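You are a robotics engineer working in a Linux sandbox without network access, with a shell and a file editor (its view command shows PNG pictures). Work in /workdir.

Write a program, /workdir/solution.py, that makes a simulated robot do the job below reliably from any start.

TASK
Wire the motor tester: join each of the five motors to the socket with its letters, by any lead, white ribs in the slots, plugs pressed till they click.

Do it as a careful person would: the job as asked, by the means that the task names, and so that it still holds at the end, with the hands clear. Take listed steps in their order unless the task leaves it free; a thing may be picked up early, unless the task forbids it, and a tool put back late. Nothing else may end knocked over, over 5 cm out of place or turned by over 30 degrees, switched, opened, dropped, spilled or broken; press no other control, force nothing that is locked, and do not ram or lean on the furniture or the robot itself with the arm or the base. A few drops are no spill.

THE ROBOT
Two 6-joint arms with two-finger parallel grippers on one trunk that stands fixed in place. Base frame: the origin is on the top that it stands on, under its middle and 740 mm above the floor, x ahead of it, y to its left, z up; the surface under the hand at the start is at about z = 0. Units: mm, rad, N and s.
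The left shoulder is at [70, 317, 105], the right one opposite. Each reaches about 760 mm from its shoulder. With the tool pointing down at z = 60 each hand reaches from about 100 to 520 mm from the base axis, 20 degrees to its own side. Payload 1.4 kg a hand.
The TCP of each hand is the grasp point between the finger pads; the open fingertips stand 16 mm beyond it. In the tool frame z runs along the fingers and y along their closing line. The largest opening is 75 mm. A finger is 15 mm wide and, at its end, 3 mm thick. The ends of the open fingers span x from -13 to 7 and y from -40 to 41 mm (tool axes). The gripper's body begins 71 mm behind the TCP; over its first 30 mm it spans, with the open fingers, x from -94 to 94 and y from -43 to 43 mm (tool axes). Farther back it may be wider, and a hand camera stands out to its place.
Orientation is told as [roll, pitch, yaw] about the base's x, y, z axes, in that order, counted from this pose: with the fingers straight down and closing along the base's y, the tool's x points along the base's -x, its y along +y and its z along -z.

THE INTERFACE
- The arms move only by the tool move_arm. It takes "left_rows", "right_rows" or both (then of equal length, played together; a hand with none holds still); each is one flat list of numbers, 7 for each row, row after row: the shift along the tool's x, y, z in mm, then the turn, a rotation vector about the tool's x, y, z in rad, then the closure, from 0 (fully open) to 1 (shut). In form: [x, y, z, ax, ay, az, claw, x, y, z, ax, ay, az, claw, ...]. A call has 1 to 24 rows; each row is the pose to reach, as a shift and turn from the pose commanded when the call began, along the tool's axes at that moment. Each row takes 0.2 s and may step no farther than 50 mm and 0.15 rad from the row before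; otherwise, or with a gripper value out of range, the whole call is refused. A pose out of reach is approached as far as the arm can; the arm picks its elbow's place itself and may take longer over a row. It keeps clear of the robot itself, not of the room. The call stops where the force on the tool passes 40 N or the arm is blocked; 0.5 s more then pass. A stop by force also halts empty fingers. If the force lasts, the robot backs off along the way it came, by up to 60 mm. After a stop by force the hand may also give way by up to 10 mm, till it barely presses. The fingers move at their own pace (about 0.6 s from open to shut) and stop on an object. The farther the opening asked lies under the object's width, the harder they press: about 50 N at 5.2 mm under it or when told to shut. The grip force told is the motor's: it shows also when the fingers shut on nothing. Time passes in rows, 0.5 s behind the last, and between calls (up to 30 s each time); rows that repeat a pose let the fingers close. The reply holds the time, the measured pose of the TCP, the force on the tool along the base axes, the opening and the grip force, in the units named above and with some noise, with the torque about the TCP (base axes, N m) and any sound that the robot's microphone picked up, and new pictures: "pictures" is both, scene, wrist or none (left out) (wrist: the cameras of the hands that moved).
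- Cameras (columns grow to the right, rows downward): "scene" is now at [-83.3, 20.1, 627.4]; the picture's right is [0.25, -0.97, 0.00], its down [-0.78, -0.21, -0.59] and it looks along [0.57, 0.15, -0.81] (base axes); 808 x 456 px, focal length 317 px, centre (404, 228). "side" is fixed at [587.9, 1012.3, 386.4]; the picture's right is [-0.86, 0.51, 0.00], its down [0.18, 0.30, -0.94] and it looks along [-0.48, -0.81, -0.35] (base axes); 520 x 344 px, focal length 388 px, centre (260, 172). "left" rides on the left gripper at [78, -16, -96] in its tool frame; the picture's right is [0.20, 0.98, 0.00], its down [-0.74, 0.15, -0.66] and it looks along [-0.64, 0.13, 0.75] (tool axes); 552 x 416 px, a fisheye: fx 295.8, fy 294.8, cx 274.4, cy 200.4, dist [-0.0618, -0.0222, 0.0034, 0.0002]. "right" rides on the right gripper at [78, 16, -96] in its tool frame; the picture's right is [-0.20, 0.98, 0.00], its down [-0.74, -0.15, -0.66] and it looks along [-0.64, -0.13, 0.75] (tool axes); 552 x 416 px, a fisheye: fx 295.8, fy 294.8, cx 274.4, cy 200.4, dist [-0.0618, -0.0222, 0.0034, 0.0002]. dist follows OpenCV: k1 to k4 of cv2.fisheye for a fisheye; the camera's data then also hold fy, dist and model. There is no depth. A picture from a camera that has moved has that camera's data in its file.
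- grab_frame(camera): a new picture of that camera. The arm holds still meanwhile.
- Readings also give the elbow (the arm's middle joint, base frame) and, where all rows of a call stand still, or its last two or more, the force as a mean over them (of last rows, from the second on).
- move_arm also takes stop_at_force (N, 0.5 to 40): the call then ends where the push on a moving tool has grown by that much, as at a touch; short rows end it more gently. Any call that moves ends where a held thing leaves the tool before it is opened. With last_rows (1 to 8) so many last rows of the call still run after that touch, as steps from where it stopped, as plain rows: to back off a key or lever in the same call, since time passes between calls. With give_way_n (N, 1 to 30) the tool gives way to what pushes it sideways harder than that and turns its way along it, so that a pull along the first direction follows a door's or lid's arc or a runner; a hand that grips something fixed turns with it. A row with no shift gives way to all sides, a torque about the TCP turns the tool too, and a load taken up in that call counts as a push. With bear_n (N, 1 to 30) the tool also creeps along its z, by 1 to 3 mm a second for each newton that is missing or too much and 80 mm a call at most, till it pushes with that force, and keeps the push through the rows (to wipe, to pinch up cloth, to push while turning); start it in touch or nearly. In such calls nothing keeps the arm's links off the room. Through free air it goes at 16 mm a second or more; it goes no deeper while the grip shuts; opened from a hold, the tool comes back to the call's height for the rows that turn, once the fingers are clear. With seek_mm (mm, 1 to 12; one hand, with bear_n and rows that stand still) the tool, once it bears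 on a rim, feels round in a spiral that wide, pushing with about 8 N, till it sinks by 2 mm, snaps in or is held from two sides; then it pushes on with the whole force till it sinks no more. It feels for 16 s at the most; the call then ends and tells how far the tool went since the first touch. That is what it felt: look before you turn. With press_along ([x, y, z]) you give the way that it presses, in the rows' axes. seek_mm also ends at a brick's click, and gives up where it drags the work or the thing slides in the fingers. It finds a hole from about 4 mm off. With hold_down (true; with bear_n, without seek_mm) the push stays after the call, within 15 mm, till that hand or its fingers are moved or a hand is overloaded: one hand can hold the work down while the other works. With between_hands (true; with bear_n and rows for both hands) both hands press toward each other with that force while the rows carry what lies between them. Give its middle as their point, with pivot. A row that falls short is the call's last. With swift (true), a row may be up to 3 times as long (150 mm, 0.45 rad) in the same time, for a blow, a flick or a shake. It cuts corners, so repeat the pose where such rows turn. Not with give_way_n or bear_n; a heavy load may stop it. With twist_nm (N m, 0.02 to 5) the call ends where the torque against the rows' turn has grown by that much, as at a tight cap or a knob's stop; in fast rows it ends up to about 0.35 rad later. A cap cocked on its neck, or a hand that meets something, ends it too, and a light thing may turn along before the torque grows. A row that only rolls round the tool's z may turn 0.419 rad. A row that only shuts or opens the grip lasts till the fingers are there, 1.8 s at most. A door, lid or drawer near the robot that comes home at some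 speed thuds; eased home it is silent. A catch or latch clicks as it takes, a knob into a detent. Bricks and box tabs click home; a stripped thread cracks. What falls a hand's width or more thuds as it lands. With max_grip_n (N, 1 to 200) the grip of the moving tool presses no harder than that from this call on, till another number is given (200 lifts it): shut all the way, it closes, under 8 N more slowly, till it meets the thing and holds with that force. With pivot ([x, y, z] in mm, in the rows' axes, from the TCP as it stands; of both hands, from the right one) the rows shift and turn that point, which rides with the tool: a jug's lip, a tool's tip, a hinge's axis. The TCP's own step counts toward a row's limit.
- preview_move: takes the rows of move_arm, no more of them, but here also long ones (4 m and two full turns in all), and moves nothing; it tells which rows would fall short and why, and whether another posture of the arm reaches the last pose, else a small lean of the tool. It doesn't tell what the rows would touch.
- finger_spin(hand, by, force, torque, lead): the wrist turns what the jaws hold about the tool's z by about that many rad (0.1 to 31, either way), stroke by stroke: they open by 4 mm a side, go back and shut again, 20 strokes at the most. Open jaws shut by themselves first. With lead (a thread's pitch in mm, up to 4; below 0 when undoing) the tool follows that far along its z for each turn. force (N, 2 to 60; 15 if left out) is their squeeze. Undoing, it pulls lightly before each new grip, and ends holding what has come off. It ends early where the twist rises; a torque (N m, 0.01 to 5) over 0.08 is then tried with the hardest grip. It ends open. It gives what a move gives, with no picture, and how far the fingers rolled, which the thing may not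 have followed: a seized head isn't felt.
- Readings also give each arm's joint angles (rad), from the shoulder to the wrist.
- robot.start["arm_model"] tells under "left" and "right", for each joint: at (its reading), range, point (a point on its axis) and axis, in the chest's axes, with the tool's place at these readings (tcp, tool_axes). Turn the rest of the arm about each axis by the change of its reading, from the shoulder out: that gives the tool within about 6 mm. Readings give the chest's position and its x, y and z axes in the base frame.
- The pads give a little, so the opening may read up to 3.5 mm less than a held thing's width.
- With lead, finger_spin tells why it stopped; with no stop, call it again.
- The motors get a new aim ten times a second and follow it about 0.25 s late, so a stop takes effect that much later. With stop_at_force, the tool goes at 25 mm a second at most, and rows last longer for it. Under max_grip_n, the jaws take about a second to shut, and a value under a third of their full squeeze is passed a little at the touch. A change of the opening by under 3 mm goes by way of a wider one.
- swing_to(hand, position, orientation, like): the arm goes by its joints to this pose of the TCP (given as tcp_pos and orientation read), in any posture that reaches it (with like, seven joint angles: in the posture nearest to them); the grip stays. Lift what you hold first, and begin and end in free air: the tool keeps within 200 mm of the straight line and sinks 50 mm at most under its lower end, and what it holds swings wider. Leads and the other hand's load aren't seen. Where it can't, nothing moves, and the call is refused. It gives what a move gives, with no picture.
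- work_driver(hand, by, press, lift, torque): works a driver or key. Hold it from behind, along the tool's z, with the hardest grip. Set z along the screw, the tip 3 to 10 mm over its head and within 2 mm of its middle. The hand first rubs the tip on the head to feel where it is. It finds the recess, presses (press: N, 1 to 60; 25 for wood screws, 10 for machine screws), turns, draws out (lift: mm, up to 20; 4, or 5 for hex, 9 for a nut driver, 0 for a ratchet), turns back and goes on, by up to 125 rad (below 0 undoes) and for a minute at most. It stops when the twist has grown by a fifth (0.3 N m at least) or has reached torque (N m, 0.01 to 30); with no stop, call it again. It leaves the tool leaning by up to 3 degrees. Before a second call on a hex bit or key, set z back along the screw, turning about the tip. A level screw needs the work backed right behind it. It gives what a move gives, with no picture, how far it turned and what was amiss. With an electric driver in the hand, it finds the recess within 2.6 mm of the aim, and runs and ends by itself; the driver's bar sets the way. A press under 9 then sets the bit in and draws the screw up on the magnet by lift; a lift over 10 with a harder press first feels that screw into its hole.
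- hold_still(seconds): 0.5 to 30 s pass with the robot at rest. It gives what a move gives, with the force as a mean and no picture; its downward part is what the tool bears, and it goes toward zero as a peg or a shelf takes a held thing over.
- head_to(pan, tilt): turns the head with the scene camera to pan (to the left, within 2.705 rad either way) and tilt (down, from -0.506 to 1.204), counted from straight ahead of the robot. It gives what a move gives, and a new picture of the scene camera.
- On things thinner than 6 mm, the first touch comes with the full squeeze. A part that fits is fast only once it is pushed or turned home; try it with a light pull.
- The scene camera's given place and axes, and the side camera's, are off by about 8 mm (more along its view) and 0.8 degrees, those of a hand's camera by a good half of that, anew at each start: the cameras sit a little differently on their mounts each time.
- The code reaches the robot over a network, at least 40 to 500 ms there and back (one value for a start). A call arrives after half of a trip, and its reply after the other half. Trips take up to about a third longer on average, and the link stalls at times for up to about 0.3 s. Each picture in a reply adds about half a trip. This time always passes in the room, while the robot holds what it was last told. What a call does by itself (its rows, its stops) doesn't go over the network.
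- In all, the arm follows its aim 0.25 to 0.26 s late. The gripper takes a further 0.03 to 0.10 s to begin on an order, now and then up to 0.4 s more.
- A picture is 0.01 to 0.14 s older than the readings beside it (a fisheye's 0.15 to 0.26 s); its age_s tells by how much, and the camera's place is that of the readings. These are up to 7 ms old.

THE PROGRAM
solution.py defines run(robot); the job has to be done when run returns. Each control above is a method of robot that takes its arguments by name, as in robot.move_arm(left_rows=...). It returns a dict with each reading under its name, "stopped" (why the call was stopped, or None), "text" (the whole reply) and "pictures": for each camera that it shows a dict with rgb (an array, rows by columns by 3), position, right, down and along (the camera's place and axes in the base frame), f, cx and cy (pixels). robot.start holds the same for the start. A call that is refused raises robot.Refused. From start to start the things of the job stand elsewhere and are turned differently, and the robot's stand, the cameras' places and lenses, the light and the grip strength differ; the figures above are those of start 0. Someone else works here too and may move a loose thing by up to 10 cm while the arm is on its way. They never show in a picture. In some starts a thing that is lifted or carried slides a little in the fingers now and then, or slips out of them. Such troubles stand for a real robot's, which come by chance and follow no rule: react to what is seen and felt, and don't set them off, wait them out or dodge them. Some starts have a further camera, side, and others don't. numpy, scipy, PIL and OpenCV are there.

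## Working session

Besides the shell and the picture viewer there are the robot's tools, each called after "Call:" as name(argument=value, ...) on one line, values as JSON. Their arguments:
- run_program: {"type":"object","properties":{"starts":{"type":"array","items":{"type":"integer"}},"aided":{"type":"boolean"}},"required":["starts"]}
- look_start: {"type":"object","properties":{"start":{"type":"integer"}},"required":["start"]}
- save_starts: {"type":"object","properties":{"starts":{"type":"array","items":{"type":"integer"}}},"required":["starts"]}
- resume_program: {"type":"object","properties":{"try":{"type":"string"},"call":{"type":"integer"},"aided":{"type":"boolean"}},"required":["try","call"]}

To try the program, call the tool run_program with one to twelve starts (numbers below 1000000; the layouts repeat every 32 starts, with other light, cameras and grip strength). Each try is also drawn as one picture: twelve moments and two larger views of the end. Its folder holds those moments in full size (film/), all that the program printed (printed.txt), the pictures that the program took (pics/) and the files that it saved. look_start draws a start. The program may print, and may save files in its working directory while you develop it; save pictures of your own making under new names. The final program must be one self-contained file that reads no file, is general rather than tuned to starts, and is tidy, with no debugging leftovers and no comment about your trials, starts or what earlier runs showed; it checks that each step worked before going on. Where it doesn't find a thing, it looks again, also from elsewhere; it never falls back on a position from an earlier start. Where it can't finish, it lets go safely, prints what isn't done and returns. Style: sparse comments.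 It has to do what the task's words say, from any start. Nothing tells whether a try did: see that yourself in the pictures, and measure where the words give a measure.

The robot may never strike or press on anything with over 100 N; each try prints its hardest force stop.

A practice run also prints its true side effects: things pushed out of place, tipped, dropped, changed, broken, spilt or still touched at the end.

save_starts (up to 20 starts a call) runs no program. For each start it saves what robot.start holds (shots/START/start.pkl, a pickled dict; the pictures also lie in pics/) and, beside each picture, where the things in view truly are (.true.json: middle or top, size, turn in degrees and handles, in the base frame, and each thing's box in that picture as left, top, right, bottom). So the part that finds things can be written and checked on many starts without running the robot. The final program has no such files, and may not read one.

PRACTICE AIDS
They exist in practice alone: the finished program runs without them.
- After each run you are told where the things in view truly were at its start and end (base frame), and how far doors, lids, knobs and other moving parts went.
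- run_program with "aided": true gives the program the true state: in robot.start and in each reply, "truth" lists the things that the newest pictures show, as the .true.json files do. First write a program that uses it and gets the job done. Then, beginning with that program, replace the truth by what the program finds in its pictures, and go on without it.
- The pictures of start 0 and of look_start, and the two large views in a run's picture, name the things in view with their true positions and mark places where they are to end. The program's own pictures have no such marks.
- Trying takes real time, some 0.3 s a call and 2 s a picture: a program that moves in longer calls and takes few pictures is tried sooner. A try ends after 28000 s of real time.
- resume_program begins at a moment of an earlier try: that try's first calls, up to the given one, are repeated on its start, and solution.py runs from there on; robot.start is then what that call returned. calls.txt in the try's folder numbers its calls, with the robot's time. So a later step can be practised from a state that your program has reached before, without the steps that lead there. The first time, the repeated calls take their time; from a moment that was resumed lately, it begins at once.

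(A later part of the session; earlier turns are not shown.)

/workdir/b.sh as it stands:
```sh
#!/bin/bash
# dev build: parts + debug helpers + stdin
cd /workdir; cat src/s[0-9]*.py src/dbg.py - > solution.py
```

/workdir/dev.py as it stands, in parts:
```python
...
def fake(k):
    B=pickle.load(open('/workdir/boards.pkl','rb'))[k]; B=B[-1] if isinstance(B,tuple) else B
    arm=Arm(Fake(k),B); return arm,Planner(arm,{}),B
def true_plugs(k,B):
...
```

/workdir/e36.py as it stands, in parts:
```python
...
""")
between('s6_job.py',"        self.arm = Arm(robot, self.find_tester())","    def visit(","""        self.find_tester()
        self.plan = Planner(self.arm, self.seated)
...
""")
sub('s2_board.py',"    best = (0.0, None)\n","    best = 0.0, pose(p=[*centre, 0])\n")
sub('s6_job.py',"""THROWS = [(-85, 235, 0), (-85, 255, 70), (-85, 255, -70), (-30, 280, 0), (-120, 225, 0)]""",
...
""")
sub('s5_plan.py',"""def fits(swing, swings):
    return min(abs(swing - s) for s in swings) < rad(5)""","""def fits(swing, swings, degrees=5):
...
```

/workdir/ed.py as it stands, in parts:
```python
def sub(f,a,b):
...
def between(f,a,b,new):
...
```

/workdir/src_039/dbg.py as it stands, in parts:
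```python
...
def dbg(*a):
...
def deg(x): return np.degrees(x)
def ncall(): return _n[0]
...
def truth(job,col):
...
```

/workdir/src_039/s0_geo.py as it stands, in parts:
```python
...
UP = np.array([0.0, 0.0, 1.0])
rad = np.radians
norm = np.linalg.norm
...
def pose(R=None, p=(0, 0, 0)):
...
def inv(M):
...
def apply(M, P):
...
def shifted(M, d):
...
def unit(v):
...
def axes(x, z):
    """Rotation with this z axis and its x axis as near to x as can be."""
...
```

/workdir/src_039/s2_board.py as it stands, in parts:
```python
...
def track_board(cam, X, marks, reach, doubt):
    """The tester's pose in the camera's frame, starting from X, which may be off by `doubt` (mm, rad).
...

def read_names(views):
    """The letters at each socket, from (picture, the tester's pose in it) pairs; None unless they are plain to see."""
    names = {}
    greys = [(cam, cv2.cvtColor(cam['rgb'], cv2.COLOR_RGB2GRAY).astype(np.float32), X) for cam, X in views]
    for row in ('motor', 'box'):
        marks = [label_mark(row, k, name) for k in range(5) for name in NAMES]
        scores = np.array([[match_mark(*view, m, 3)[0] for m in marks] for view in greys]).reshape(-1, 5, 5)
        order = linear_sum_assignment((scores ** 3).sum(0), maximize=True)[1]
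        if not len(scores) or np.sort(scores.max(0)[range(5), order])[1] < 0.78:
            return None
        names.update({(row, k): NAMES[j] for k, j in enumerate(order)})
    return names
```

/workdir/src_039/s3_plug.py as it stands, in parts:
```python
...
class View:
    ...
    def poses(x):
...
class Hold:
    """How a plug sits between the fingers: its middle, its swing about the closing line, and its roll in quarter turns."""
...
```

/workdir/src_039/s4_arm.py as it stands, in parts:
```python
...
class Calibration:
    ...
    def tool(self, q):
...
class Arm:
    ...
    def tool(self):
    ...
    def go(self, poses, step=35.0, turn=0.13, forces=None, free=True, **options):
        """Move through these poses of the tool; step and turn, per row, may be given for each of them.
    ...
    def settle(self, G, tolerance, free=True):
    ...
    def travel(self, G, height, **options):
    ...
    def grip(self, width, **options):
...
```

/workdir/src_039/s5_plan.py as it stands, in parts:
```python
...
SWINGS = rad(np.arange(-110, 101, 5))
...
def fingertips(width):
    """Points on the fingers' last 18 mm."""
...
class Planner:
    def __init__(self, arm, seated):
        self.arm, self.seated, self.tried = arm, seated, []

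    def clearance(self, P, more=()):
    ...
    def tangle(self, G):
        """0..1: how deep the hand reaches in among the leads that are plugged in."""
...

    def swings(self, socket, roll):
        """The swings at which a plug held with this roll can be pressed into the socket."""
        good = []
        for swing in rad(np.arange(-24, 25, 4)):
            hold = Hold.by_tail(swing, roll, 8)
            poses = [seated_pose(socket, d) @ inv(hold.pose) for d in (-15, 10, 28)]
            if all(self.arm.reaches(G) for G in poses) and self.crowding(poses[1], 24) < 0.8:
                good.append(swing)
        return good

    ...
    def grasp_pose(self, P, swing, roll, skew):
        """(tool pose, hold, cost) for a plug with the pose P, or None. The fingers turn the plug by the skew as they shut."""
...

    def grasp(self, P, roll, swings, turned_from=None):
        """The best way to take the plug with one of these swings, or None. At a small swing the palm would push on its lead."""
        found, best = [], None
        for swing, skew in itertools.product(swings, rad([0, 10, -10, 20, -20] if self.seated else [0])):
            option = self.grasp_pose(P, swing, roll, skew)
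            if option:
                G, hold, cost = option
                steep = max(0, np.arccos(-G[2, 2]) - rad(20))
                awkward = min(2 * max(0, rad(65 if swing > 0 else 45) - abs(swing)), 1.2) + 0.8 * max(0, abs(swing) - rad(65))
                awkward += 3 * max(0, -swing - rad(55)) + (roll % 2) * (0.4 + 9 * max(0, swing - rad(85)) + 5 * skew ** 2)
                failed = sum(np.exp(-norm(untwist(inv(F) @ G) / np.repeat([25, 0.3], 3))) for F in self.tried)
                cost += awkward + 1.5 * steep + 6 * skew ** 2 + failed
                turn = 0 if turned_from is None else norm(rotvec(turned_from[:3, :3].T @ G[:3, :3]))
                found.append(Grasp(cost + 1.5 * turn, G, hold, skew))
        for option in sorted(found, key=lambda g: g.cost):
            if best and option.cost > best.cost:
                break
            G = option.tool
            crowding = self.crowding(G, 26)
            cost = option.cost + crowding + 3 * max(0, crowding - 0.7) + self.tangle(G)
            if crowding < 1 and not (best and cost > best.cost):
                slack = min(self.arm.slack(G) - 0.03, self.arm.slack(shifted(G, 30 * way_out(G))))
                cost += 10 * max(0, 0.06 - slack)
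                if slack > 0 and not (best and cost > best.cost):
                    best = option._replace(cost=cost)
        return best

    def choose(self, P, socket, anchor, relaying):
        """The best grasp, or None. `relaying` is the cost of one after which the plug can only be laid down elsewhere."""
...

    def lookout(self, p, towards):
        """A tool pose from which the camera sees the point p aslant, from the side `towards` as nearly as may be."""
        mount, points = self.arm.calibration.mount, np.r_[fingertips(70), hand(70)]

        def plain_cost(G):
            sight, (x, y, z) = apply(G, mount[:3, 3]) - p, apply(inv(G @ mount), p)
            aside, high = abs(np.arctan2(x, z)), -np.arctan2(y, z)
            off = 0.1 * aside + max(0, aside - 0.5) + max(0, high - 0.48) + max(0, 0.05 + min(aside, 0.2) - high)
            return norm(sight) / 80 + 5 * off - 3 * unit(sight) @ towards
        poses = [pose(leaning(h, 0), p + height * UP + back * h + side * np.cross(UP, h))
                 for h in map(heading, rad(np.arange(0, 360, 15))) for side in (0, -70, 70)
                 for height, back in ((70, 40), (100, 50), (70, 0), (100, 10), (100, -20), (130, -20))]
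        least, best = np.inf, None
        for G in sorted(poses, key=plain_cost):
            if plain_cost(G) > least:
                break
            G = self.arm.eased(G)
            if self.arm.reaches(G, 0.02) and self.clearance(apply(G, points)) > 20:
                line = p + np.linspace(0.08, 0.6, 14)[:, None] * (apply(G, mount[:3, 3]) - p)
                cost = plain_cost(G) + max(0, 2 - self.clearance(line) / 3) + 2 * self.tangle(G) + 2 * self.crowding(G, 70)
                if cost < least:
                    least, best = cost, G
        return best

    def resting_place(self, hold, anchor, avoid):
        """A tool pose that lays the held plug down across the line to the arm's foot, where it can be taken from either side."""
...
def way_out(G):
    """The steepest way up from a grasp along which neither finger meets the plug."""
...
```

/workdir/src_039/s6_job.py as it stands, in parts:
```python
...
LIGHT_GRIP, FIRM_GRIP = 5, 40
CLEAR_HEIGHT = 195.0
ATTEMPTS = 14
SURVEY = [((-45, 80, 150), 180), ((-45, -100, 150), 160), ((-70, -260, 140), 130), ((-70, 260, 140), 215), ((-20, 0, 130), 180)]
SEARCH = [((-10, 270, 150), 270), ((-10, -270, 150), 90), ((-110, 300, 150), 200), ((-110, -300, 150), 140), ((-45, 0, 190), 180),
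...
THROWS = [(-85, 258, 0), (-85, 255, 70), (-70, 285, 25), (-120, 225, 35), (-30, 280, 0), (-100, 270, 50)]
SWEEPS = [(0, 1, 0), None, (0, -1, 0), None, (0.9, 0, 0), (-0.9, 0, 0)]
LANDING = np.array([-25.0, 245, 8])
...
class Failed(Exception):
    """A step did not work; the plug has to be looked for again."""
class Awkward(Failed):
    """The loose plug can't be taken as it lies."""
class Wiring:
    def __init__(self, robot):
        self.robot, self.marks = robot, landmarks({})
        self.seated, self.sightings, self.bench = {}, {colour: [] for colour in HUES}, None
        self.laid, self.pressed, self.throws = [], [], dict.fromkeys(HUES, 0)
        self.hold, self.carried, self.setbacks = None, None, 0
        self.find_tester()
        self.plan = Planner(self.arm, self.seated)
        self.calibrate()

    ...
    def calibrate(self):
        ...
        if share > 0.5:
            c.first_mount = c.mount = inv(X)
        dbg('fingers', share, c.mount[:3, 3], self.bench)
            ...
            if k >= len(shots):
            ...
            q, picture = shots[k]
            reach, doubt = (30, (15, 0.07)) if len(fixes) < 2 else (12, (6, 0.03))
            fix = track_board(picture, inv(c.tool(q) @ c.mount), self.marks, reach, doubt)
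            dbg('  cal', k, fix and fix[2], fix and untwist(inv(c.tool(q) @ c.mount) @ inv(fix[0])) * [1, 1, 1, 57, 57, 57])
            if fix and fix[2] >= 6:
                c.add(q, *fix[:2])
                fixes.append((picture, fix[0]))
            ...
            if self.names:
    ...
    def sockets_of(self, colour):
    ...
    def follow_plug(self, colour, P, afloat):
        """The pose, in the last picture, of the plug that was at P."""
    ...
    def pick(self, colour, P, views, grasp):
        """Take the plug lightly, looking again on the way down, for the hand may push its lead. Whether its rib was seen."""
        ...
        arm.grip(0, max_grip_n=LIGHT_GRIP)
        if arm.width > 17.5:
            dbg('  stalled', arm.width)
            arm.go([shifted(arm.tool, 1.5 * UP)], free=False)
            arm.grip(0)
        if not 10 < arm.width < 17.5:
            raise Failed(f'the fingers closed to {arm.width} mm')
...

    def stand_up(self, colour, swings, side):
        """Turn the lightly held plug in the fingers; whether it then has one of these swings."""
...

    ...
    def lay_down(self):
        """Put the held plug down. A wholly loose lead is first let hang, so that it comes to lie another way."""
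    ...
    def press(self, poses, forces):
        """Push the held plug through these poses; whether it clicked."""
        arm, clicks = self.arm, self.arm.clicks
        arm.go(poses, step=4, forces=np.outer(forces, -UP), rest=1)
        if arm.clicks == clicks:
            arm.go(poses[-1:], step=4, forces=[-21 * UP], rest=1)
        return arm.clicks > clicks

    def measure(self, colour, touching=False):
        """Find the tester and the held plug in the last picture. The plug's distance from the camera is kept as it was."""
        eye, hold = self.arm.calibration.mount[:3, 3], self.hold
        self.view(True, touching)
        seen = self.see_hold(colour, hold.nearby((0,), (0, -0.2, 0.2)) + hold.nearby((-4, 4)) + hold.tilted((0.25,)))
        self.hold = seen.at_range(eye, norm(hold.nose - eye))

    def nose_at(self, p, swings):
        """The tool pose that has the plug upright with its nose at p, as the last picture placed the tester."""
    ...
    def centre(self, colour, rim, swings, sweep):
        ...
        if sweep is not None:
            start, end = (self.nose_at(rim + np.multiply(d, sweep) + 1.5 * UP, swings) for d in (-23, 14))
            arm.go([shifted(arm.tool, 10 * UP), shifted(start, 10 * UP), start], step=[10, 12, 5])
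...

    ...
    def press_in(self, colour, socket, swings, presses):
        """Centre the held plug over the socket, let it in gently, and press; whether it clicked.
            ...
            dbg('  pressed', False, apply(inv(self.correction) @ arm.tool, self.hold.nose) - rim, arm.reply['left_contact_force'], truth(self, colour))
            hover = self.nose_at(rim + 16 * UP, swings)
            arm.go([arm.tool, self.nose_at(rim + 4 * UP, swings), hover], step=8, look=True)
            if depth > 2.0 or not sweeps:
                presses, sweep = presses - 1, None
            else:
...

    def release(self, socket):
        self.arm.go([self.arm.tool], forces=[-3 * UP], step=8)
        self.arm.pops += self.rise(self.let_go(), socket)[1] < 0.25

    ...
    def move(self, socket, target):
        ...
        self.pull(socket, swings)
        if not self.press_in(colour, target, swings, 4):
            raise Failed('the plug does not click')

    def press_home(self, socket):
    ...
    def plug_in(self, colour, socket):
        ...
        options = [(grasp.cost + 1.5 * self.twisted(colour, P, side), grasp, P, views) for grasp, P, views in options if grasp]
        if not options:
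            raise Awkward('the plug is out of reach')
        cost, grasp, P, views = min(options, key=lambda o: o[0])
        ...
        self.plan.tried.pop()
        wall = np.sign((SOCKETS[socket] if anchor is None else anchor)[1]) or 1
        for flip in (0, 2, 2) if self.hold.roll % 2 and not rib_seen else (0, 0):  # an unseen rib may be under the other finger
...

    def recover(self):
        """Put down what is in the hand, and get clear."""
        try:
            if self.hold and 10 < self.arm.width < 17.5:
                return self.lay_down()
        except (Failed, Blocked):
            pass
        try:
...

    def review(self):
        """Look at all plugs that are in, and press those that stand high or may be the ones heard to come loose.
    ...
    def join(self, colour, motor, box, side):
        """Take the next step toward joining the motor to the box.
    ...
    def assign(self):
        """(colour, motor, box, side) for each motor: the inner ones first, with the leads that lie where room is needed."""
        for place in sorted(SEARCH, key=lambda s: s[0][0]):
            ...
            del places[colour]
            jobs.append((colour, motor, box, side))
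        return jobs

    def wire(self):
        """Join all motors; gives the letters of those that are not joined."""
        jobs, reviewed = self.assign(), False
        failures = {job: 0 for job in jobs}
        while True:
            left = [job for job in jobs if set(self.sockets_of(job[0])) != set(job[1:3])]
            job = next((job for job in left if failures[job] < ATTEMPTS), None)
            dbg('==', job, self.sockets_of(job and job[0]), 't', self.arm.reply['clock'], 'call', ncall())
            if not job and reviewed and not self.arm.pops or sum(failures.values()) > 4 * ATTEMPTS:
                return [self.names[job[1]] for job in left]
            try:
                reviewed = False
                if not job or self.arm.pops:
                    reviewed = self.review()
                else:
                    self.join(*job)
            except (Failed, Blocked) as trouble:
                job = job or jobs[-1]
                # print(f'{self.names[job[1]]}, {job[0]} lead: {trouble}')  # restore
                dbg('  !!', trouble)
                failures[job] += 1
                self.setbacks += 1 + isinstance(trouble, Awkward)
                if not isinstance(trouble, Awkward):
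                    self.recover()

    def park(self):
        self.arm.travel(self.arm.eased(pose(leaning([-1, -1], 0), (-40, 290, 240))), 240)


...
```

```bash
cd /workdir && sed -n '/^class View/,/^class Hold/p' src/s3_plug.py
```

```text
class View:
    """A picture with the pose of its camera and the outlines of what hides part of it."""

    def __init__(self, cam, C, bench, hidden=()):
        self.cam, self.C, self.X, self.bench, self.hidden = cam, C, inv(C), bench, hidden
        self.image, self.likes = cam['rgb'].astype(np.float32), {}

    def like(self, colour):
        if colour not in self.likes:
            self.likes[colour] = likeness(self.image, colour, self.bench).astype(np.float32)
        return self.likes[colour]

    def pixels(self, P):
        return project(self.cam, apply(self.X, P))

    def shows(self, p):
        """Whether the point is well within the picture and not behind a finger."""
        u = self.pixels(p)
        return norm(u - [self.cam['cx'], self.cam['cy']]) < 260 and 20 < u[1] < 290 and all(outside(h, u) > 10 for h in self.hidden)

    def patches(self, colour):
        """Where patches of this colour and of about a plug's size are, if they lie on something; the likeliest first."""
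        mask = cv2.morphologyEx(np.uint8(self.like(colour) > 0.5), cv2.MORPH_OPEN, np.ones((3, 3), np.uint8))
        mask = cv2.morphologyEx(mask, cv2.MORPH_CLOSE, np.ones((9, 9), np.uint8))
        count, labels, stats, _ = cv2.connectedComponentsWithStats(mask)
        found = []
        for label in (k for k in range(1, count) if stats[k, cv2.CC_STAT_AREA] >= 25):
            U = np.argwhere(labels == label)[:, ::-1]
            parts = [self.located(U)]
            if 720 < parts[0][0] < 1700:
                parts = [self.located(half) for half in halves(U)]
            found += [(abs(np.log(size / 480)), p) for size, p in parts if 80 < size < 1500]
        return [p for _, p in sorted(found, key=lambda f: f[0])]

    def located(self, U):
        """The area (mm2) and place of what these pixels show, if it lies on something."""
        eye, d = self.C[:3, 3], self.C[:3, :3] @ ray(self.cam, U.mean(0))
        line = eye + np.arange(60.0, 700, 2)[:, None] * d
        p = line[np.argmax(line[:, 2] < support(line) + 8)]
        return (d[2] < -0.3) * len(U) * (norm(p - eye) / self.cam['f']) ** 2, p

    def plug_edges(self, colour, P, reach):
        """Points on the outlines of the plug, its rib and its lead's root; their normals, their pixels, and whether they grow."""
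        X, like, found = self.X @ P, self.like(colour), []
        facing = -X[:3, :3].T @ unit(X[:3, 3])
        marks = [([RIB], min(reach, 3))] * int(facing[0] > 0.3) + [([RELIEF], reach)] * int(facing[2] < -0.25)
        body = hull(self.cam, apply(X, PLUG[0]))
        for parts, span in [(PLUG, reach)] + marks:
            points, N = outline(self.cam, X, parts, self.hidden, 2.0 if parts[0] is not RELIEF else 1.0)
            if len(points):
                U, whole = project(self.cam, apply(X, points)), parts is PLUG
                at, strength = find_edges(self.image, like if whole else 1 - like, U, N, span)
                keep = (strength > 0.35) & (whole | (outside(body, U + N) < 0))
                found.append(np.c_[points, N, U + at[:, None] * N, np.full(len(at), whole)][keep])
        return np.concatenate(found + [np.zeros((0, 8))])

    def plug_match(self, colour, P):
        """0..1: how well the picture shows a plug of this colour with the pose P."""
        X, S = self.X @ P, 3
        U = project(self.cam, apply(X, np.concatenate(PLUG + [RELIEF])))
        low, high = np.maximum(U.min(0) - 6, 0).astype(int), np.minimum(U.max(0) + 7, self.image.shape[1::-1]).astype(int)
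        if (high - low).min() < 8:
            return 0.0

        def mask(outlines):
            m = np.zeros(((high - low) * S)[::-1], np.uint8)
            for U in outlines:
                cv2.fillConvexPoly(m, np.int32(((U - low + 0.5) * S - 0.5) * 16), 255, shift=4)
            return cv2.resize(m, tuple(high - low), interpolation=cv2.INTER_AREA) / 255.0
        body, rib, relief = (mask(hull(self.cam, apply(X, V))[1] for V in parts) for parts in (PLUG, [RIB], [RELIEF]))
        rib *= -X[:3, 0] @ apply(X, RIB[0]) > 0
        if X[:3, 2] @ apply(X, [0, 0, -16]) > 0:
            body *= 1 - relief
        relief *= 1 - body
        shown = 1 - mask(h[1] for h in self.hidden)
        box = slice(low[1], high[1]), slice(low[0], high[0])
        like, want = self.like(colour)[box] * shown, body * (1 - rib) * shown
        near = cv2.dilate(np.uint8(body > 0.5), np.ones((9, 9), np.uint8))
        light = self.image[box].max(-1) / self.bench[0]
        cable = (light < 0.4) & (like < 0.5)
        weight = (near + 2 * cv2.dilate(rib, np.ones((3, 3)))) * np.minimum(np.clip(light / 0.08 - 1, 0.2, 1), 1 - 0.5 * cable)
        overlap = (np.minimum(like, want) * weight).sum() / ((np.maximum(like, want) * weight).sum() + 20)
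        return overlap * (0.85 + 0.15 * (((light < 0.42) * relief * shown).sum() + 2) / ((relief * shown).sum() + 4))

    def rib_evidence(self, colour, P):
        """Above 0 if the white rib shows where the pose P has it, below 0 if it should and doesn't."""
        X = self.X @ P
        facing = -X[:3, 0] @ unit(apply(X, [6.3, 0, -5]))
        U = project(self.cam, apply(X, [[[6.3, y, z] for z in np.linspace(-13, 3, 9)] for y in (0, -4.6, 4.6)]))
        shown = np.all([outside(h, U[0]) > 1 for h in self.hidden] + [np.ones(9, bool)], 0)
        if facing < 0.15 or shown.sum() < 4:
            return 0.0
        I = sample(self.image, U)[:, shown]
        pale = I.min(-1) / (I.max(-1) + 4)
        brighter = I[0].min(-1) > I[1:].min((0, 2)) + 4
        return min(1, (facing - 0.15) / 0.25) * (np.mean(np.clip((pale[0] - pale[1:].min(0)) / 0.25, 0, 1) * brighter) - 0.5)


def fit_plug(views, colour, place, x, prior, reaches=(6, 3, 2, 2)):
    """Fit x so that a plug with the pose place(x) lies on its edges in the views. Gives x and how well it matches.

    The first view counts as exact; the others may be off by a pixel or two.
    """
    n = len(x)
    x = np.r_[x, np.zeros(2 * len(views) - 1)]

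    def poses(x):
        P = place(x[:n])
        return [P] + [shifted(P, v.C[:3, :2] @ d) for v, d in zip(views[1:], x[n + 1:].reshape(-1, 2))]
    for reach in reaches:
        edges = [v.plug_edges(colour, P, reach) for v, P in zip(views, poses(x))]
        count = sum(len(e) for e in edges)
        if count < 10:
            return x[:n], 0.0

        def residual(x):
            gaps = [((v.pixels(apply(P, e[:, :3])) - e[:, 5:7]) * e[:, 3:5]).sum(1) + x[n] * e[:, 7]
                    for v, P, e in zip(views, poses(x), edges)]
            return np.concatenate(gaps + [prior(x[:n]), x[n:n + 1] * 3, x[n + 1:] * 1.5])
        x = gauss_newton(residual, x, count, 0.25 * reach, 2)[0]
    matches, ribs = zip(*[(v.plug_match(colour, P), v.rib_evidence(colour, P)) for v, P in zip(views, poses(x))])
    return x[:n], np.mean(matches) + 0.12 * np.mean(ribs) + 0.05 * max(0, *ribs)


SKIN = np.concatenate([V[:8] + t * (V[8:] - V[:8]) for V in PLUG[:2] for t in (0, 0.33, 0.67, 1)])


def height_over_support(P):
    points = apply(P, SKIN)
    return (points[:, 2] - support(points, 2)).min()


def slid(view, P, height):
    """The pose P moved along the line of sight to this height."""
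    d = P[:3, 3] - view.C[:3, 3]
    return shifted(P, d * (height - P[2, 3]) / d[2])


def refit_plug(views, colour, P, stiffness=(0.02, 0.02, 0.02, 2, 2, 2), contact=0.6, reaches=(6, 3, 2, 2), afloat=0.0):
    """The best pose near P. Pictures tell distance poorly, so the plug is drawn toward what it would lie on."""
    floor = support(apply(P, SKIN), 2) + afloat

    def prior(x):
        gap = (apply(P @ twist(x), SKIN)[:, 2] - floor).min()
        return np.r_[x * stiffness, contact * 8 * np.tanh(gap / 8) if gap > 0 else contact * gap]
    x, match = fit_plug(views, colour, lambda x: P @ twist(x), np.zeros(6), prior, reaches)
    P = P @ twist(x)
    return P, match - 0.4 * max(0, P[2, 2] - 0.25)


def rolled(P, angle):
    return P @ pose(rot([0, 0, angle]))


def guess_plug(view, colour, p):
    """A few poses, with different axes, that suit the patch at p."""
    guesses = [pose(rot([0, 0, yaw]) @ rot([0, dip, 0]) @ axes(UP, [1, 0, 0]) @ rot([0, 0, roll]), p)
               for yaw in rad(np.arange(0, 360, 20)) for dip in rad([0, 30, 60]) for roll in rad([0, 90])]
    guesses = [slid(view, P, P[2, 3] - np.clip(height_over_support(P), -14, 9)) for P in guesses]
    guesses.sort(key=lambda P: -view.plug_match(colour, P))
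    guesses = guesses[:6] + [P @ pose(rot([np.pi, 0, 0])) for P in guesses[:2]]
    fits = sorted((refit_plug([view], colour, P, reaches=(6, 3, 2)) for P in guesses), key=lambda f: -f[1])
    return distinct_axes(fits)


def distinct_axes(fits):
    kept = []
    for P, match in fits:
        if match > fits[0][1] - 0.12 and all(P[:3, 2] @ Q[:3, 2] < np.cos(rad(18)) for Q in kept):
            kept.append(P)
    return kept[:3]


def identify_plug(views, colour, guesses):
    """Poses near these, with any roll, and how well each matches the views; the best first."""
    fits = [refit_plug(views, colour, P, reaches=(7, 4, 2)) for P in guesses] if len(views) > 1 else [(P, 0) for P in guesses]
    fits = sorted(fits, key=lambda f: -f[1])[:2]
    fits = [refit_plug(views, colour, rolled(P, roll), reaches=(4, 2, 2))
            for k, (P, _) in enumerate(fits) for roll in rad(np.arange(0, 360, 90 if k else 45))]
    return sorted(fits, key=lambda f: -f[1])


def plain_to_see(views, colour, fits):
    """Whether the best of these fits has its rib in sight and no rival."""
    P, match = fits[0]
    rival = max([m for Q, m in fits if norm(rotvec(P[:3, :3].T @ Q[:3, :3])) > rad(40)], default=0)
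    return match > max(0.7, rival + 0.04) and max(v.rib_evidence(colour, P) for v in views) > 0.2


class Hold:
```

```bash
cd /workdir && cat > e40.py <<'EOF'
from ed import *
J='s6_job.py'; Pn='s5_plan.py'
# 1 first fixes
sub(J,"""            reach, doubt = (30, (15, 0.07)) if len(fixes) < 2 else (12, (6, 0.03))
            fix = track_board(picture, inv(c.tool(q) @ c.mount), self.marks, reach, doubt)
""","""            X = inv(c.tool(q) @ c.mount)
            fix = catch_board(picture, X, self.marks) if len(fixes) < 2 else track_board(picture, X, self.marks, 12, (6, 0.03))
""")
sub(J,"            if fix and fix[2] >= 6:\n","            if fix and fix[2] >= (6 if fixes or k > 4 else 10):\n")
sub('s2_board.py',"def read_names(",'''def catch_board(cam, X, marks):
    """As track_board, from a rough guess. The row of motors repeats itself, so the search starts from several places."""
    fixes = [track_board(cam, X @ pose(p=[x, y, 0]), marks, 30, (15, 0.07)) for x in (0, -25, 25) for y in (0, -35, 35)]
    return max(filter(None, fixes), key=lambda f: f[2], default=None)


def read_names(''')
# 2 pick
sub(J,"""        if arm.width > 17.5:
            dbg('  stalled', arm.width)
            arm.go([shifted(arm.tool, 1.5 * UP)], free=False)
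            arm.grip(0)
""","""        for force in (LIGHT_GRIP, 12, 30):
            if arm.width > 17.5:
                dbg('  stalled', arm.width)
                arm.go([shifted(arm.tool, 1.5 * UP)], free=False)
                arm.grip(0, max_grip_n=force)
""")
between(J,"        if not options:\n            raise Awkward('the plug is out of reach')","        wall = np.sign(","""        cost, grasp, P, views = min(options, key=lambda o: o[0], default=(np.inf, None, *found[0]))
        dbg('  grasp', round(cost, 2), grasp and round(deg(grasp.hold.swing)), grasp and grasp.hold.roll, cost < 5)
        if anchor is None and (cost > 6.5 or sum(norm((F - P)[:3, 3]) < 30 for F in self.plan.tried) > 1):
            self.fetch(colour, P)
            raise Awkward('the plug had to be laid elsewhere')
        if anchor is not None and cost > 2.8 + 0.4 * self.throws[colour]:
            raise Awkward('the plug lies badly')
        try:
            rib_seen = self.pick(colour, P, views, grasp)
        except (Failed, Blocked):
            self.plan.tried.append(grasp.tool)
            raise
""")
sub(J,"    def stand_up(self",'''    def fetch(self, colour, P):
        """Take a plug in whatever way it can be had, and lay it in the open."""
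        arm, grasp = self.arm, self.plan.rough_grasp(P)
        if grasp is None:
            raise Awkward('the plug is out of reach')
        G = grasp.tool
        self.plan.tried.append(G)
        above = shifted(G, 30 * way_out(G))
        arm.travel(above, max(above[2, 3] + 35, arm.tool[2, 3]), width=32, look=True)
        G = shifted(G, (self.follow_plug(colour, P, 0.0) - P)[:3, 3] * [1, 1, 0])
        arm.go([G], step=5, free=False)
        arm.settle(G, 2.5, free=False)
        arm.grip(0, max_grip_n=FIRM_GRIP)
        dbg('  fetch', (arm.tool - G)[:3, 3], grasp.hold.middle, round(deg(grasp.hold.swing)), round(deg(grasp.skew)), arm.width, truth(self, colour))
        if arm.width < 1.5:
            raise Failed('the fingers closed on nothing')
        self.hold, self.carried = grasp.hold, colour
        self.sightings[colour] = []
        self.lay_down()

    def stand_up(self''')
sub(Pn,"""    def __init__(self, arm, seated):
        self.arm, self.seated, self.tried = arm, seated, []
""","""    def __init__(self, arm, seated, sightings):
        self.arm, self.seated, self.sightings, self.tried = arm, seated, sightings, []
""")
sub(J,"Planner(self.arm, self.seated)","Planner(self.arm, self.seated, self.sightings)")
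sub(Pn,"    def swings(self, socket, roll):",'''    def jostle(self, G, p):
        """0..1: how surely a finger would land on a loose plug beside the one at p."""
        others = np.array([o[:2] for places in self.sightings.values() for o in places if norm((o - p)[:2]) > 13]).reshape(-1, 1, 2)
        return np.clip((15 - norm(apply(G, fingertips(26))[:12:, :2] - others, axis=-1).min(initial=15)) / 7, 0, 1)

    def swings(self, socket, roll):''')
sub(Pn,"fingertips(26))[:12:, :2]","fingertips(26))[:, :2]")
sub(Pn,"""    def grasp(self, P, roll, swings, turned_from=None):
        \"\"\"The best way to take the plug with one of these swings, or None. At a small swing the palm would push on its lead.\"\"\"
        found, best = [], None
        for swing, skew in itertools.product(swings, rad([0, 10, -10, 20, -20] if self.seated else [0])):
            option = self.grasp_pose(P, swing, roll, skew)
""","""    def grasp(self, P, roll, swings, turned_from=None, skews=(0, 10, -10, 20, -20), along=0):
        \"\"\"The best way to take the plug with one of these swings, or None. At a small swing the palm would push on its lead.\"\"\"
        found, best = [], None
        for swing, skew in itertools.product(swings, rad(skews)):
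            option = self.grasp_pose(shifted(P, along * P[:3, 2]), swing, roll, skew)
""")
sub(Pn,"cost = option.cost + crowding + 3 * max(0, crowding - 0.7) + self.tangle(G)\n            if crowding","cost = option.cost + crowding + 3 * max(0, crowding - 0.7) + self.tangle(G) + 1.5 * self.jostle(G, P[:3, 3])\n            if crowding")
sub(Pn,"    def lookout(self",'''    def rough_grasp(self, P):
        """A grasp anywhere from the plug's nose to the root of its lead, which serves only to carry it; or None."""
        options = []
        for along, roll in itertools.product((0, 10, -12, 22, -24), range(4)):
            grasp = self.grasp(P, roll, SWINGS[::3], skews=(0, 20, -20, 40, -40), along=along)
            if grasp:
                hold = Hold(grasp.hold.middle - along * grasp.hold.pose[:3, 2], grasp.hold.swing, roll)
                options.append(grasp._replace(cost=grasp.cost + abs(along) / 30, hold=hold))
        return min(options, key=lambda g: g.cost, default=None)

    def lookout(self''')
# 3 press
between(J,"        arm, clicks = self.arm, self.arm.clicks\n        arm.go(poses, step=4","    def measure(","""        arm, clicks = self.arm, self.arm.clicks
        try:
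            arm.go(poses, step=4, forces=np.outer(forces, -UP), rest=1)
            if arm.clicks == clicks:
                arm.go(poses[-1:], step=4, forces=[-21 * UP], rest=1)
        except Blocked:
            if arm.clicks == clicks:
                raise
        return arm.clicks > clicks

""")
sub(J,"""    def release(self, socket):
        self.arm.go(""","""    def release(self, socket):
        self.hold = None
        self.arm.go(""")
sub(J,"SWEEPS = [(0, 1, 0), None, (0, -1, 0), None, (0.9, 0, 0), (-0.9, 0, 0)]","SWEEPS = [(0, 16, 0), None, (0, -26, 0), None, (0, 26, 0), (20, 0, 0), (-20, 0, 0)]")
sub(J,"start, end = (self.nose_at(rim + np.multiply(d, sweep) + 1.5 * UP, swings) for d in (-23, 14))","start, end = (self.nose_at(rim + d + 1.2 * UP, swings) for d in (-22 * unit(sweep), sweep))")
sub(J,"""            hover = self.nose_at(rim + 16 * UP, swings)
            arm.go([arm.tool, self.nose_at(rim + 4 * UP, swings), hover], step=8, look=True)
            if depth > 2.0 or not sweeps:
""","""            hover = self.nose_at(rim + 16 * UP, swings)
            arm.go([arm.tool, self.nose_at(rim + 4 * UP, swings), hover], step=8, look=True)
            if depth > 2.0 and (self.hold.roll % 2 or presses > 1) or not sweeps:
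""")
sub(J,"""        if not self.press_in(colour, target, swings, 4):
            raise Failed('the plug does not click')
""","""        if not self.press_in(colour, target, swings, 2):
            self.press_in(colour, socket, self.plan.swings(socket, 0), 2)
            raise Failed('the plug does not click')
""")
sub(J,"""        try:
            if self.hold and 10 < self.arm.width < 17.5:
                return self.lay_down()
""","""        try:
            if self.hold and self.arm.width > 1.5:
                return self.lay_down()
""")
EOF
python3 e40.py && grep -n "def unit" -A3 src/s0_geo.py && grep -n "closed to" runs/03[6-9]*/log.txt | sed 's/.*closed to//' | sort -n | uniq -c | tr '\n' ' '; grep -h "fingers stand" runs/03[6-9]*/log.txt | sort | uniq -c; grep -h "left the tool" -A1 runs/039*/log.txt | head -20
```

```text
56:def unit(v):
57-    return np.asarray(v, float) / (norm(v) + 1e-12)
58-
59-
      1  0.0 mm       1  1.9 mm       1  2.0 mm       1  18.0 mm       1  18.2 mm       2  18.5 mm       1  18.7 mm       1  18.8 mm       1  19.5 mm       2  19.6 mm       2  19.9 mm       1  20.3 mm       1  21.1 mm       1  21.4 mm       1  22.6 mm       1   !! the fingers stand 0.0 mm apart
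      1   !! the fingers stand 2.8 mm apart
      2   !! the fingers stand 3.1 mm apart
      1   !! the fingers stand 6.4 mm apart
      1   !! the fingers stand 6.9 mm apart
  short 36.31729438651922 stopped in row 14 (left hand): the held thing left the tool; the commanded pose is now the measured one [ 62.1 173.   59.6]
  !! stopped in row 14 (left hand): the held thing left the tool; the commanded pose is now the measured one
    go q [-600.  404. 1350. 1500. 1426.  942.] way [   0.  -28. -142.  149.   -4.   -1.] lag [ 1.  -8.8 -9.2  1.9 -4.3 -3.3] err [ 0.9 -0.2  3.8] 
--
  short 24.178190418185636 stopped in row 7 (left hand): the held thing left the tool; the commanded pose is now the measured one [ 61.6 175.5  52.6]
  !! stopped in row 7 (left hand): the held thing left the tool; the commanded pose is now the measured one
    go q [-897.  379. 1448. 1418. 1359.  649.] way [  -7. -136.  -22.   23.  -25.  -15.] lag [ -4.5 -14.5  -9.5   6.  -11.5  -5.5] err [ 0.4 -0.5  0.5] 
--
  short 4.346967079266693 stopped in row 6 (left hand): the held thing left the tool; the commanded pose is now the measured one [  8.  245.2  52.7]
  !! stopped in row 6 (left hand): the held thing left the tool; the commanded pose is now the measured one
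    go q [-801.  102. 1733. 1308. 1578.  452.] way [   6.  -18. -160.  178.   -0.    6.] lag [  2.2 -12.8  -8.2   0.2  -0.1   6.1] err [-0.2 -1.3 -0.6] 
--
  short 20.186233607231387 stopped in row 7 (left hand): the held thing left the tool; the commanded pose is now the measured one [ 61.3 170.8  54.3]
  !! stopped in row 7 (left hand): the held thing left the tool; the commanded pose is now the measured one
    go q [-609.  356. 1431. 1405. 1486.  970.] way [   3.   -9. -167.  175.   -0.    3.] lag [  3.8  -8.  -12.    2.   -1.    3.8] err [-0.6 -0.7  0.5] 
--
  short 116.05340824751931 stopped in row 9 (left hand): the held thing left the tool; the commanded pose is now the measured one [ -7.5 296.1 196.1]
  !! stopped in row 9 (left hand): the held thing left the tool; the commanded pose is now the measured one
    go q [ -648.    95.  1236.  1489.  1729. -1275.] way [  26. -174.   74. -114.   46.   14.] lag [  3.7 -12.7   8.8  -6.8   4.9   2.4] err [-0.1  0.2  0.3] 
--
```

```bash
cd /workdir && cat > e41.py <<'EOF'
from ed import *
J='s6_job.py'
between(J,"    def wire(self):","    def park(self):",'''    def wire(self):
        """Join all motors; gives the letters of those that are not joined."""
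        jobs, reviewed, failures = self.assign(), False, 0
        while True:
            left = [job for job in jobs if set(self.sockets_of(job[0])) != set(job[1:3])]
            dbg('==', left and tuple(left[0]) or None, left and self.sockets_of(left[0][0]), 't', self.arm.reply['clock'], 'call', ncall())
            if not left and reviewed and not self.arm.pops or failures > PATIENCE:
                return [self.names[job[1]] for job in left]
            try:
                reviewed = False
                if not left or self.arm.pops:
                    reviewed = self.review()
                else:
                    self.join(*left[0])
            except (Failed, Blocked) as trouble:
                # print('Trying anew:', trouble)  # restore
                dbg('  !!', trouble)
                failures += 1
                self.setbacks += 1 + isinstance(trouble, Awkward)
                if not isinstance(trouble, Awkward):
                    self.recover()
                loose = [job for job in left if not self.sockets_of(job[0])]
                if self.setbacks > 4 and len(loose) > 1 and loose[0] is left[0]:
                    colours, self.setbacks = [job[0] for job in loose], 0
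                    for job, colour in zip(loose, colours[1:] + colours[:1]):
                        job[0] = colour

''')
sub(J,"jobs.append((colour, motor, box, side))","jobs.append([colour, motor, box, side])")
sub(J,'"""(colour, motor, box, side) for each','"""[colour, motor, box, side] for each')
sub(J,"ATTEMPTS = 14\n","PATIENCE = 40\n")
EOF
python3 e41.py; sed -n '/    def join/,/    def assign/p' src/s6_job.py; sed -n 1,30p lg3.py
```

```text
    def join(self, colour, motor, box, side):
        """Take the next step toward joining the motor to the box.

        The first plug waits in the motor at the end of the row, for only there does the second come to lie in the open.
        """
        held = self.sockets_of(colour)
        if any(self.seated.get(s, colour) != colour for s in (motor, box)):
            raise Failed('another lead is in the way')
        other_side = self.throws[colour] % 5 > 2 and self.seated.get(END_SOCKETS[-side], colour) == colour
        end = END_SOCKETS[-side if other_side else side]
        if len(held) == 2:
            self.move(*(s for s in held if s not in (motor, box)), *(s for s in (motor, box) if s not in held))
        elif held and self.setbacks < 2:
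            self.plug_in(colour, motor if box in held else box)
            if held == [motor]:
                self.press_home(motor)
        elif self.seated.get(end, colour) != colour:
            self.pull(end)
            self.lay_down()
            return
        elif held:
            self.setbacks = 0
            self.move(held[0], end)
        else:
            self.plug_in(colour, end)
        self.setbacks = 0

    def assign(self):
import sys,re,subprocess
for s in sys.argv[2:]:
    print('###',s)
    for l in subprocess.run(['python3','lg2.py',sys.argv[1],s],capture_output=True,text=True).stdout.split('\n'):
        if not l: continue
        Ps=re.findall(r' \| P\[[^|]*?(<[^>]*>)?#\d+',l); n=len(Ps)
        l=re.sub(r' \| P\[[^|#]*#\d+','',l); l=re.sub(r' first \S+ \[[^\]]*\]( T\[[^\]]*\])?','',l); l=re.sub(r'piv\[[^\]]*\]','piv',l)
        l=re.sub(r' throw \[(\S+ \S+) 145\] \[[^\]]*\]',r' thr[\1]',l); l=re.sub(r' m\([^)]*\)',' m',l); l=l.replace(' m m m',' mmm').replace(' m m',' mm'); l=re.sub(r' felt (\S+) lag.*?mid \[[^\]]*\]',r' f\1',l); l=re.sub(r' creep lag \[[^\]]*\] err \[[^\]]*\]','',l); l=re.sub(r' light (\S+) \[[^\]]*\]',r' l\1',l); l=re.sub(r'( H\S+( m0\.\d+)?(\(T[^)]*\))?)+ m\b',' m',l)
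        l=re.sub(r'== (\w)\w+ \S+ \S+ \S+ (\[[^\]]*\]) t (\d+)\S* call (\d+)',r'\1\2 t\3 c\4 '+f'P{n}'+(Ps[-1] if Ps and ' down' not in l else ''),l)
        l=l.replace('the plug ','').replace('has moved to where it cannot be taken this way','MOVED').replace('; the commanded pose is now the measured one','').replace(' |','')
        print(l[:1500])
```

```bash
cd /workdir && sed -i 's/Planner(arm,{})/Planner(arm,{},{})/' dev.py && cat > t91.py <<'EOF'
from dev import *
for k in (31,5):
  arm,plan,B=fake(k)
  plan.seated.update({('motor',i):'a' for i in (1,2,3)}); plan.seated.update({('box',i):'a' for i in (0,1,4)})
  for p,yaw,up in [((28,192,6),77,-1),((28,192,6),77,1),((60,172,12),90,1),((60,172,12),-90,1),((60,-172,12),0,1),((110,150,12),81,1),((0,100,12),0,1),((0,100,12),90,1),((-140,100,6),40,1),((130,200,6),90,1),((-110,150,12),90,1)]:
    y=rad(yaw); P=pose(axes(up*UP,[np.sin(y),-np.cos(y),0]),p); t=time.process_time()
    g=plan.choose(P,('motor',0),None,5); t1=time.process_time(); r=plan.rough_grasp(P); t2=time.process_time()
    print(k,p,yaw,up,g and (round(g.cost,1),round(deg(g.hold.swing))),round(t1-t,1),'|',r and (round(r.cost,1),round(deg(r.hold.swing)),r.hold.roll,round(deg(r.skew)),r.hold.middle.round()),round(t2-t1,1), r and plan.resting_place(r.hold,None,[]) is not None)
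EOF
python3 t91.py
```

```text
31 (28, 192, 6) 77 -1 (np.float64(2.1), -55) 0.7 | (np.float64(1.2), 70, 2, 0, array([26.,  0., 21.])) 0.6 True
31 (28, 192, 6) 77 1 (np.float64(1.2), 95) 0.7 | (np.float64(1.2), 70, 0, 0, array([26.,  0., 21.])) 0.6 True
31 (60, 172, 12) 90 1 None 1.1 | (np.float64(2.1), 70, 0, -20, array([26.,  0., 21.])) 1.2 True
31 (60, 172, 12) -90 1 None 1.1 | (np.float64(2.8), 100, 0, 0, array([40.,  0.,  4.])) 1.3 True
31 (60, -172, 12) 0 1 None 1.1 | (np.float64(3.4), -95, 2, 0, array([ 5.,  0., 11.])) 1.3 True
31 (110, 150, 12) 81 1 None 1.1 | (np.float64(6.0), -95, 2, 20, array([ 5.,  0., 11.])) 1.3 True
31 (0, 100, 12) 0 1 (np.float64(1.3), 65) 1.0 | (np.float64(1.3), 70, 0, 0, array([15.,  0., 17.])) 1.1 True
31 (0, 100, 12) 90 1 (np.float64(8.8), -65) 1.1 | (np.float64(3.5), -65, 2, 0, array([-5.,  0., 15.])) 1.2 True
31 (-140, 100, 6) 40 1 None 1.0 | (np.float64(6.2), 55, 0, -40, array([22.,  0., 27.])) 1.1 True
31 (130, 200, 6) 90 1 (np.float64(6.7), -70) 0.7 | (np.float64(1.9), -65, 2, 0, array([-14.,  -0.,  19.])) 0.5 True
31 (-110, 150, 12) 90 1 (np.float64(1.2), 100) 0.7 | (np.float64(0.5), -50, 2, 0, array([-11.,   0.,  16.])) 0.9 True
5 (28, 192, 6) 77 -1 (np.float64(2.1), -55) 0.6 | (np.float64(0.7), 85, 2, 0, array([28.,  0., 13.])) 0.6 True
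5 (28, 192, 6) 77 1 (np.float64(0.8), 100) 0.6 | (np.float64(0.7), 85, 0, 0, array([28.,  0., 13.])) 0.5 True
5 (60, 172, 12) 90 1 None 1.0 | (np.float64(1.7), 70, 0, -20, array([26.,  0., 21.])) 1.2 True
5 (60, 172, 12) -90 1 None 1.0 | (np.float64(2.8), 100, 0, 0, array([40.,  0.,  4.])) 1.3 True
5 (60, -172, 12) 0 1 None 1.0 | (np.float64(3.4), -95, 2, 0, array([ 5.,  0., 11.])) 1.3 True
5 (110, 150, 12) 81 1 None 1.0 | (np.float64(6.0), -95, 2, 20, array([ 5.,  0., 11.])) 1.2 True
5 (0, 100, 12) 0 1 (np.float64(1.3), 65) 1.0 | (np.float64(1.3), 70, 0, 0, array([15.,  0., 17.])) 1.2 True
5 (0, 100, 12) 90 1 (np.float64(8.8), -65) 1.0 | (np.float64(3.5), -65, 2, 0, array([-5.,  0., 15.])) 1.2 True
5 (-140, 100, 6) 40 1 (np.float64(0.5), 85) 0.7 | (np.float64(0.5), 70, 0, 0, array([15., -0., 17.])) 0.8 True
5 (130, 200, 6) 90 1 (np.float64(1.1), 80) 0.6 | (np.float64(1.3), 70, 0, -20, array([15.,  0., 17.])) 0.4 True
5 (-110, 150, 12) 90 1 (np.float64(0.1), 70) 0.5 | (np.float64(0.1), 70, 0, 0, array([15., -0., 12.])) 0.6 True
```

```bash
cd /workdir && echo "CAP=1400" | ./b.sh && python3 -c "import solution" && cp -r src src_040
```

```text
(no output)
```

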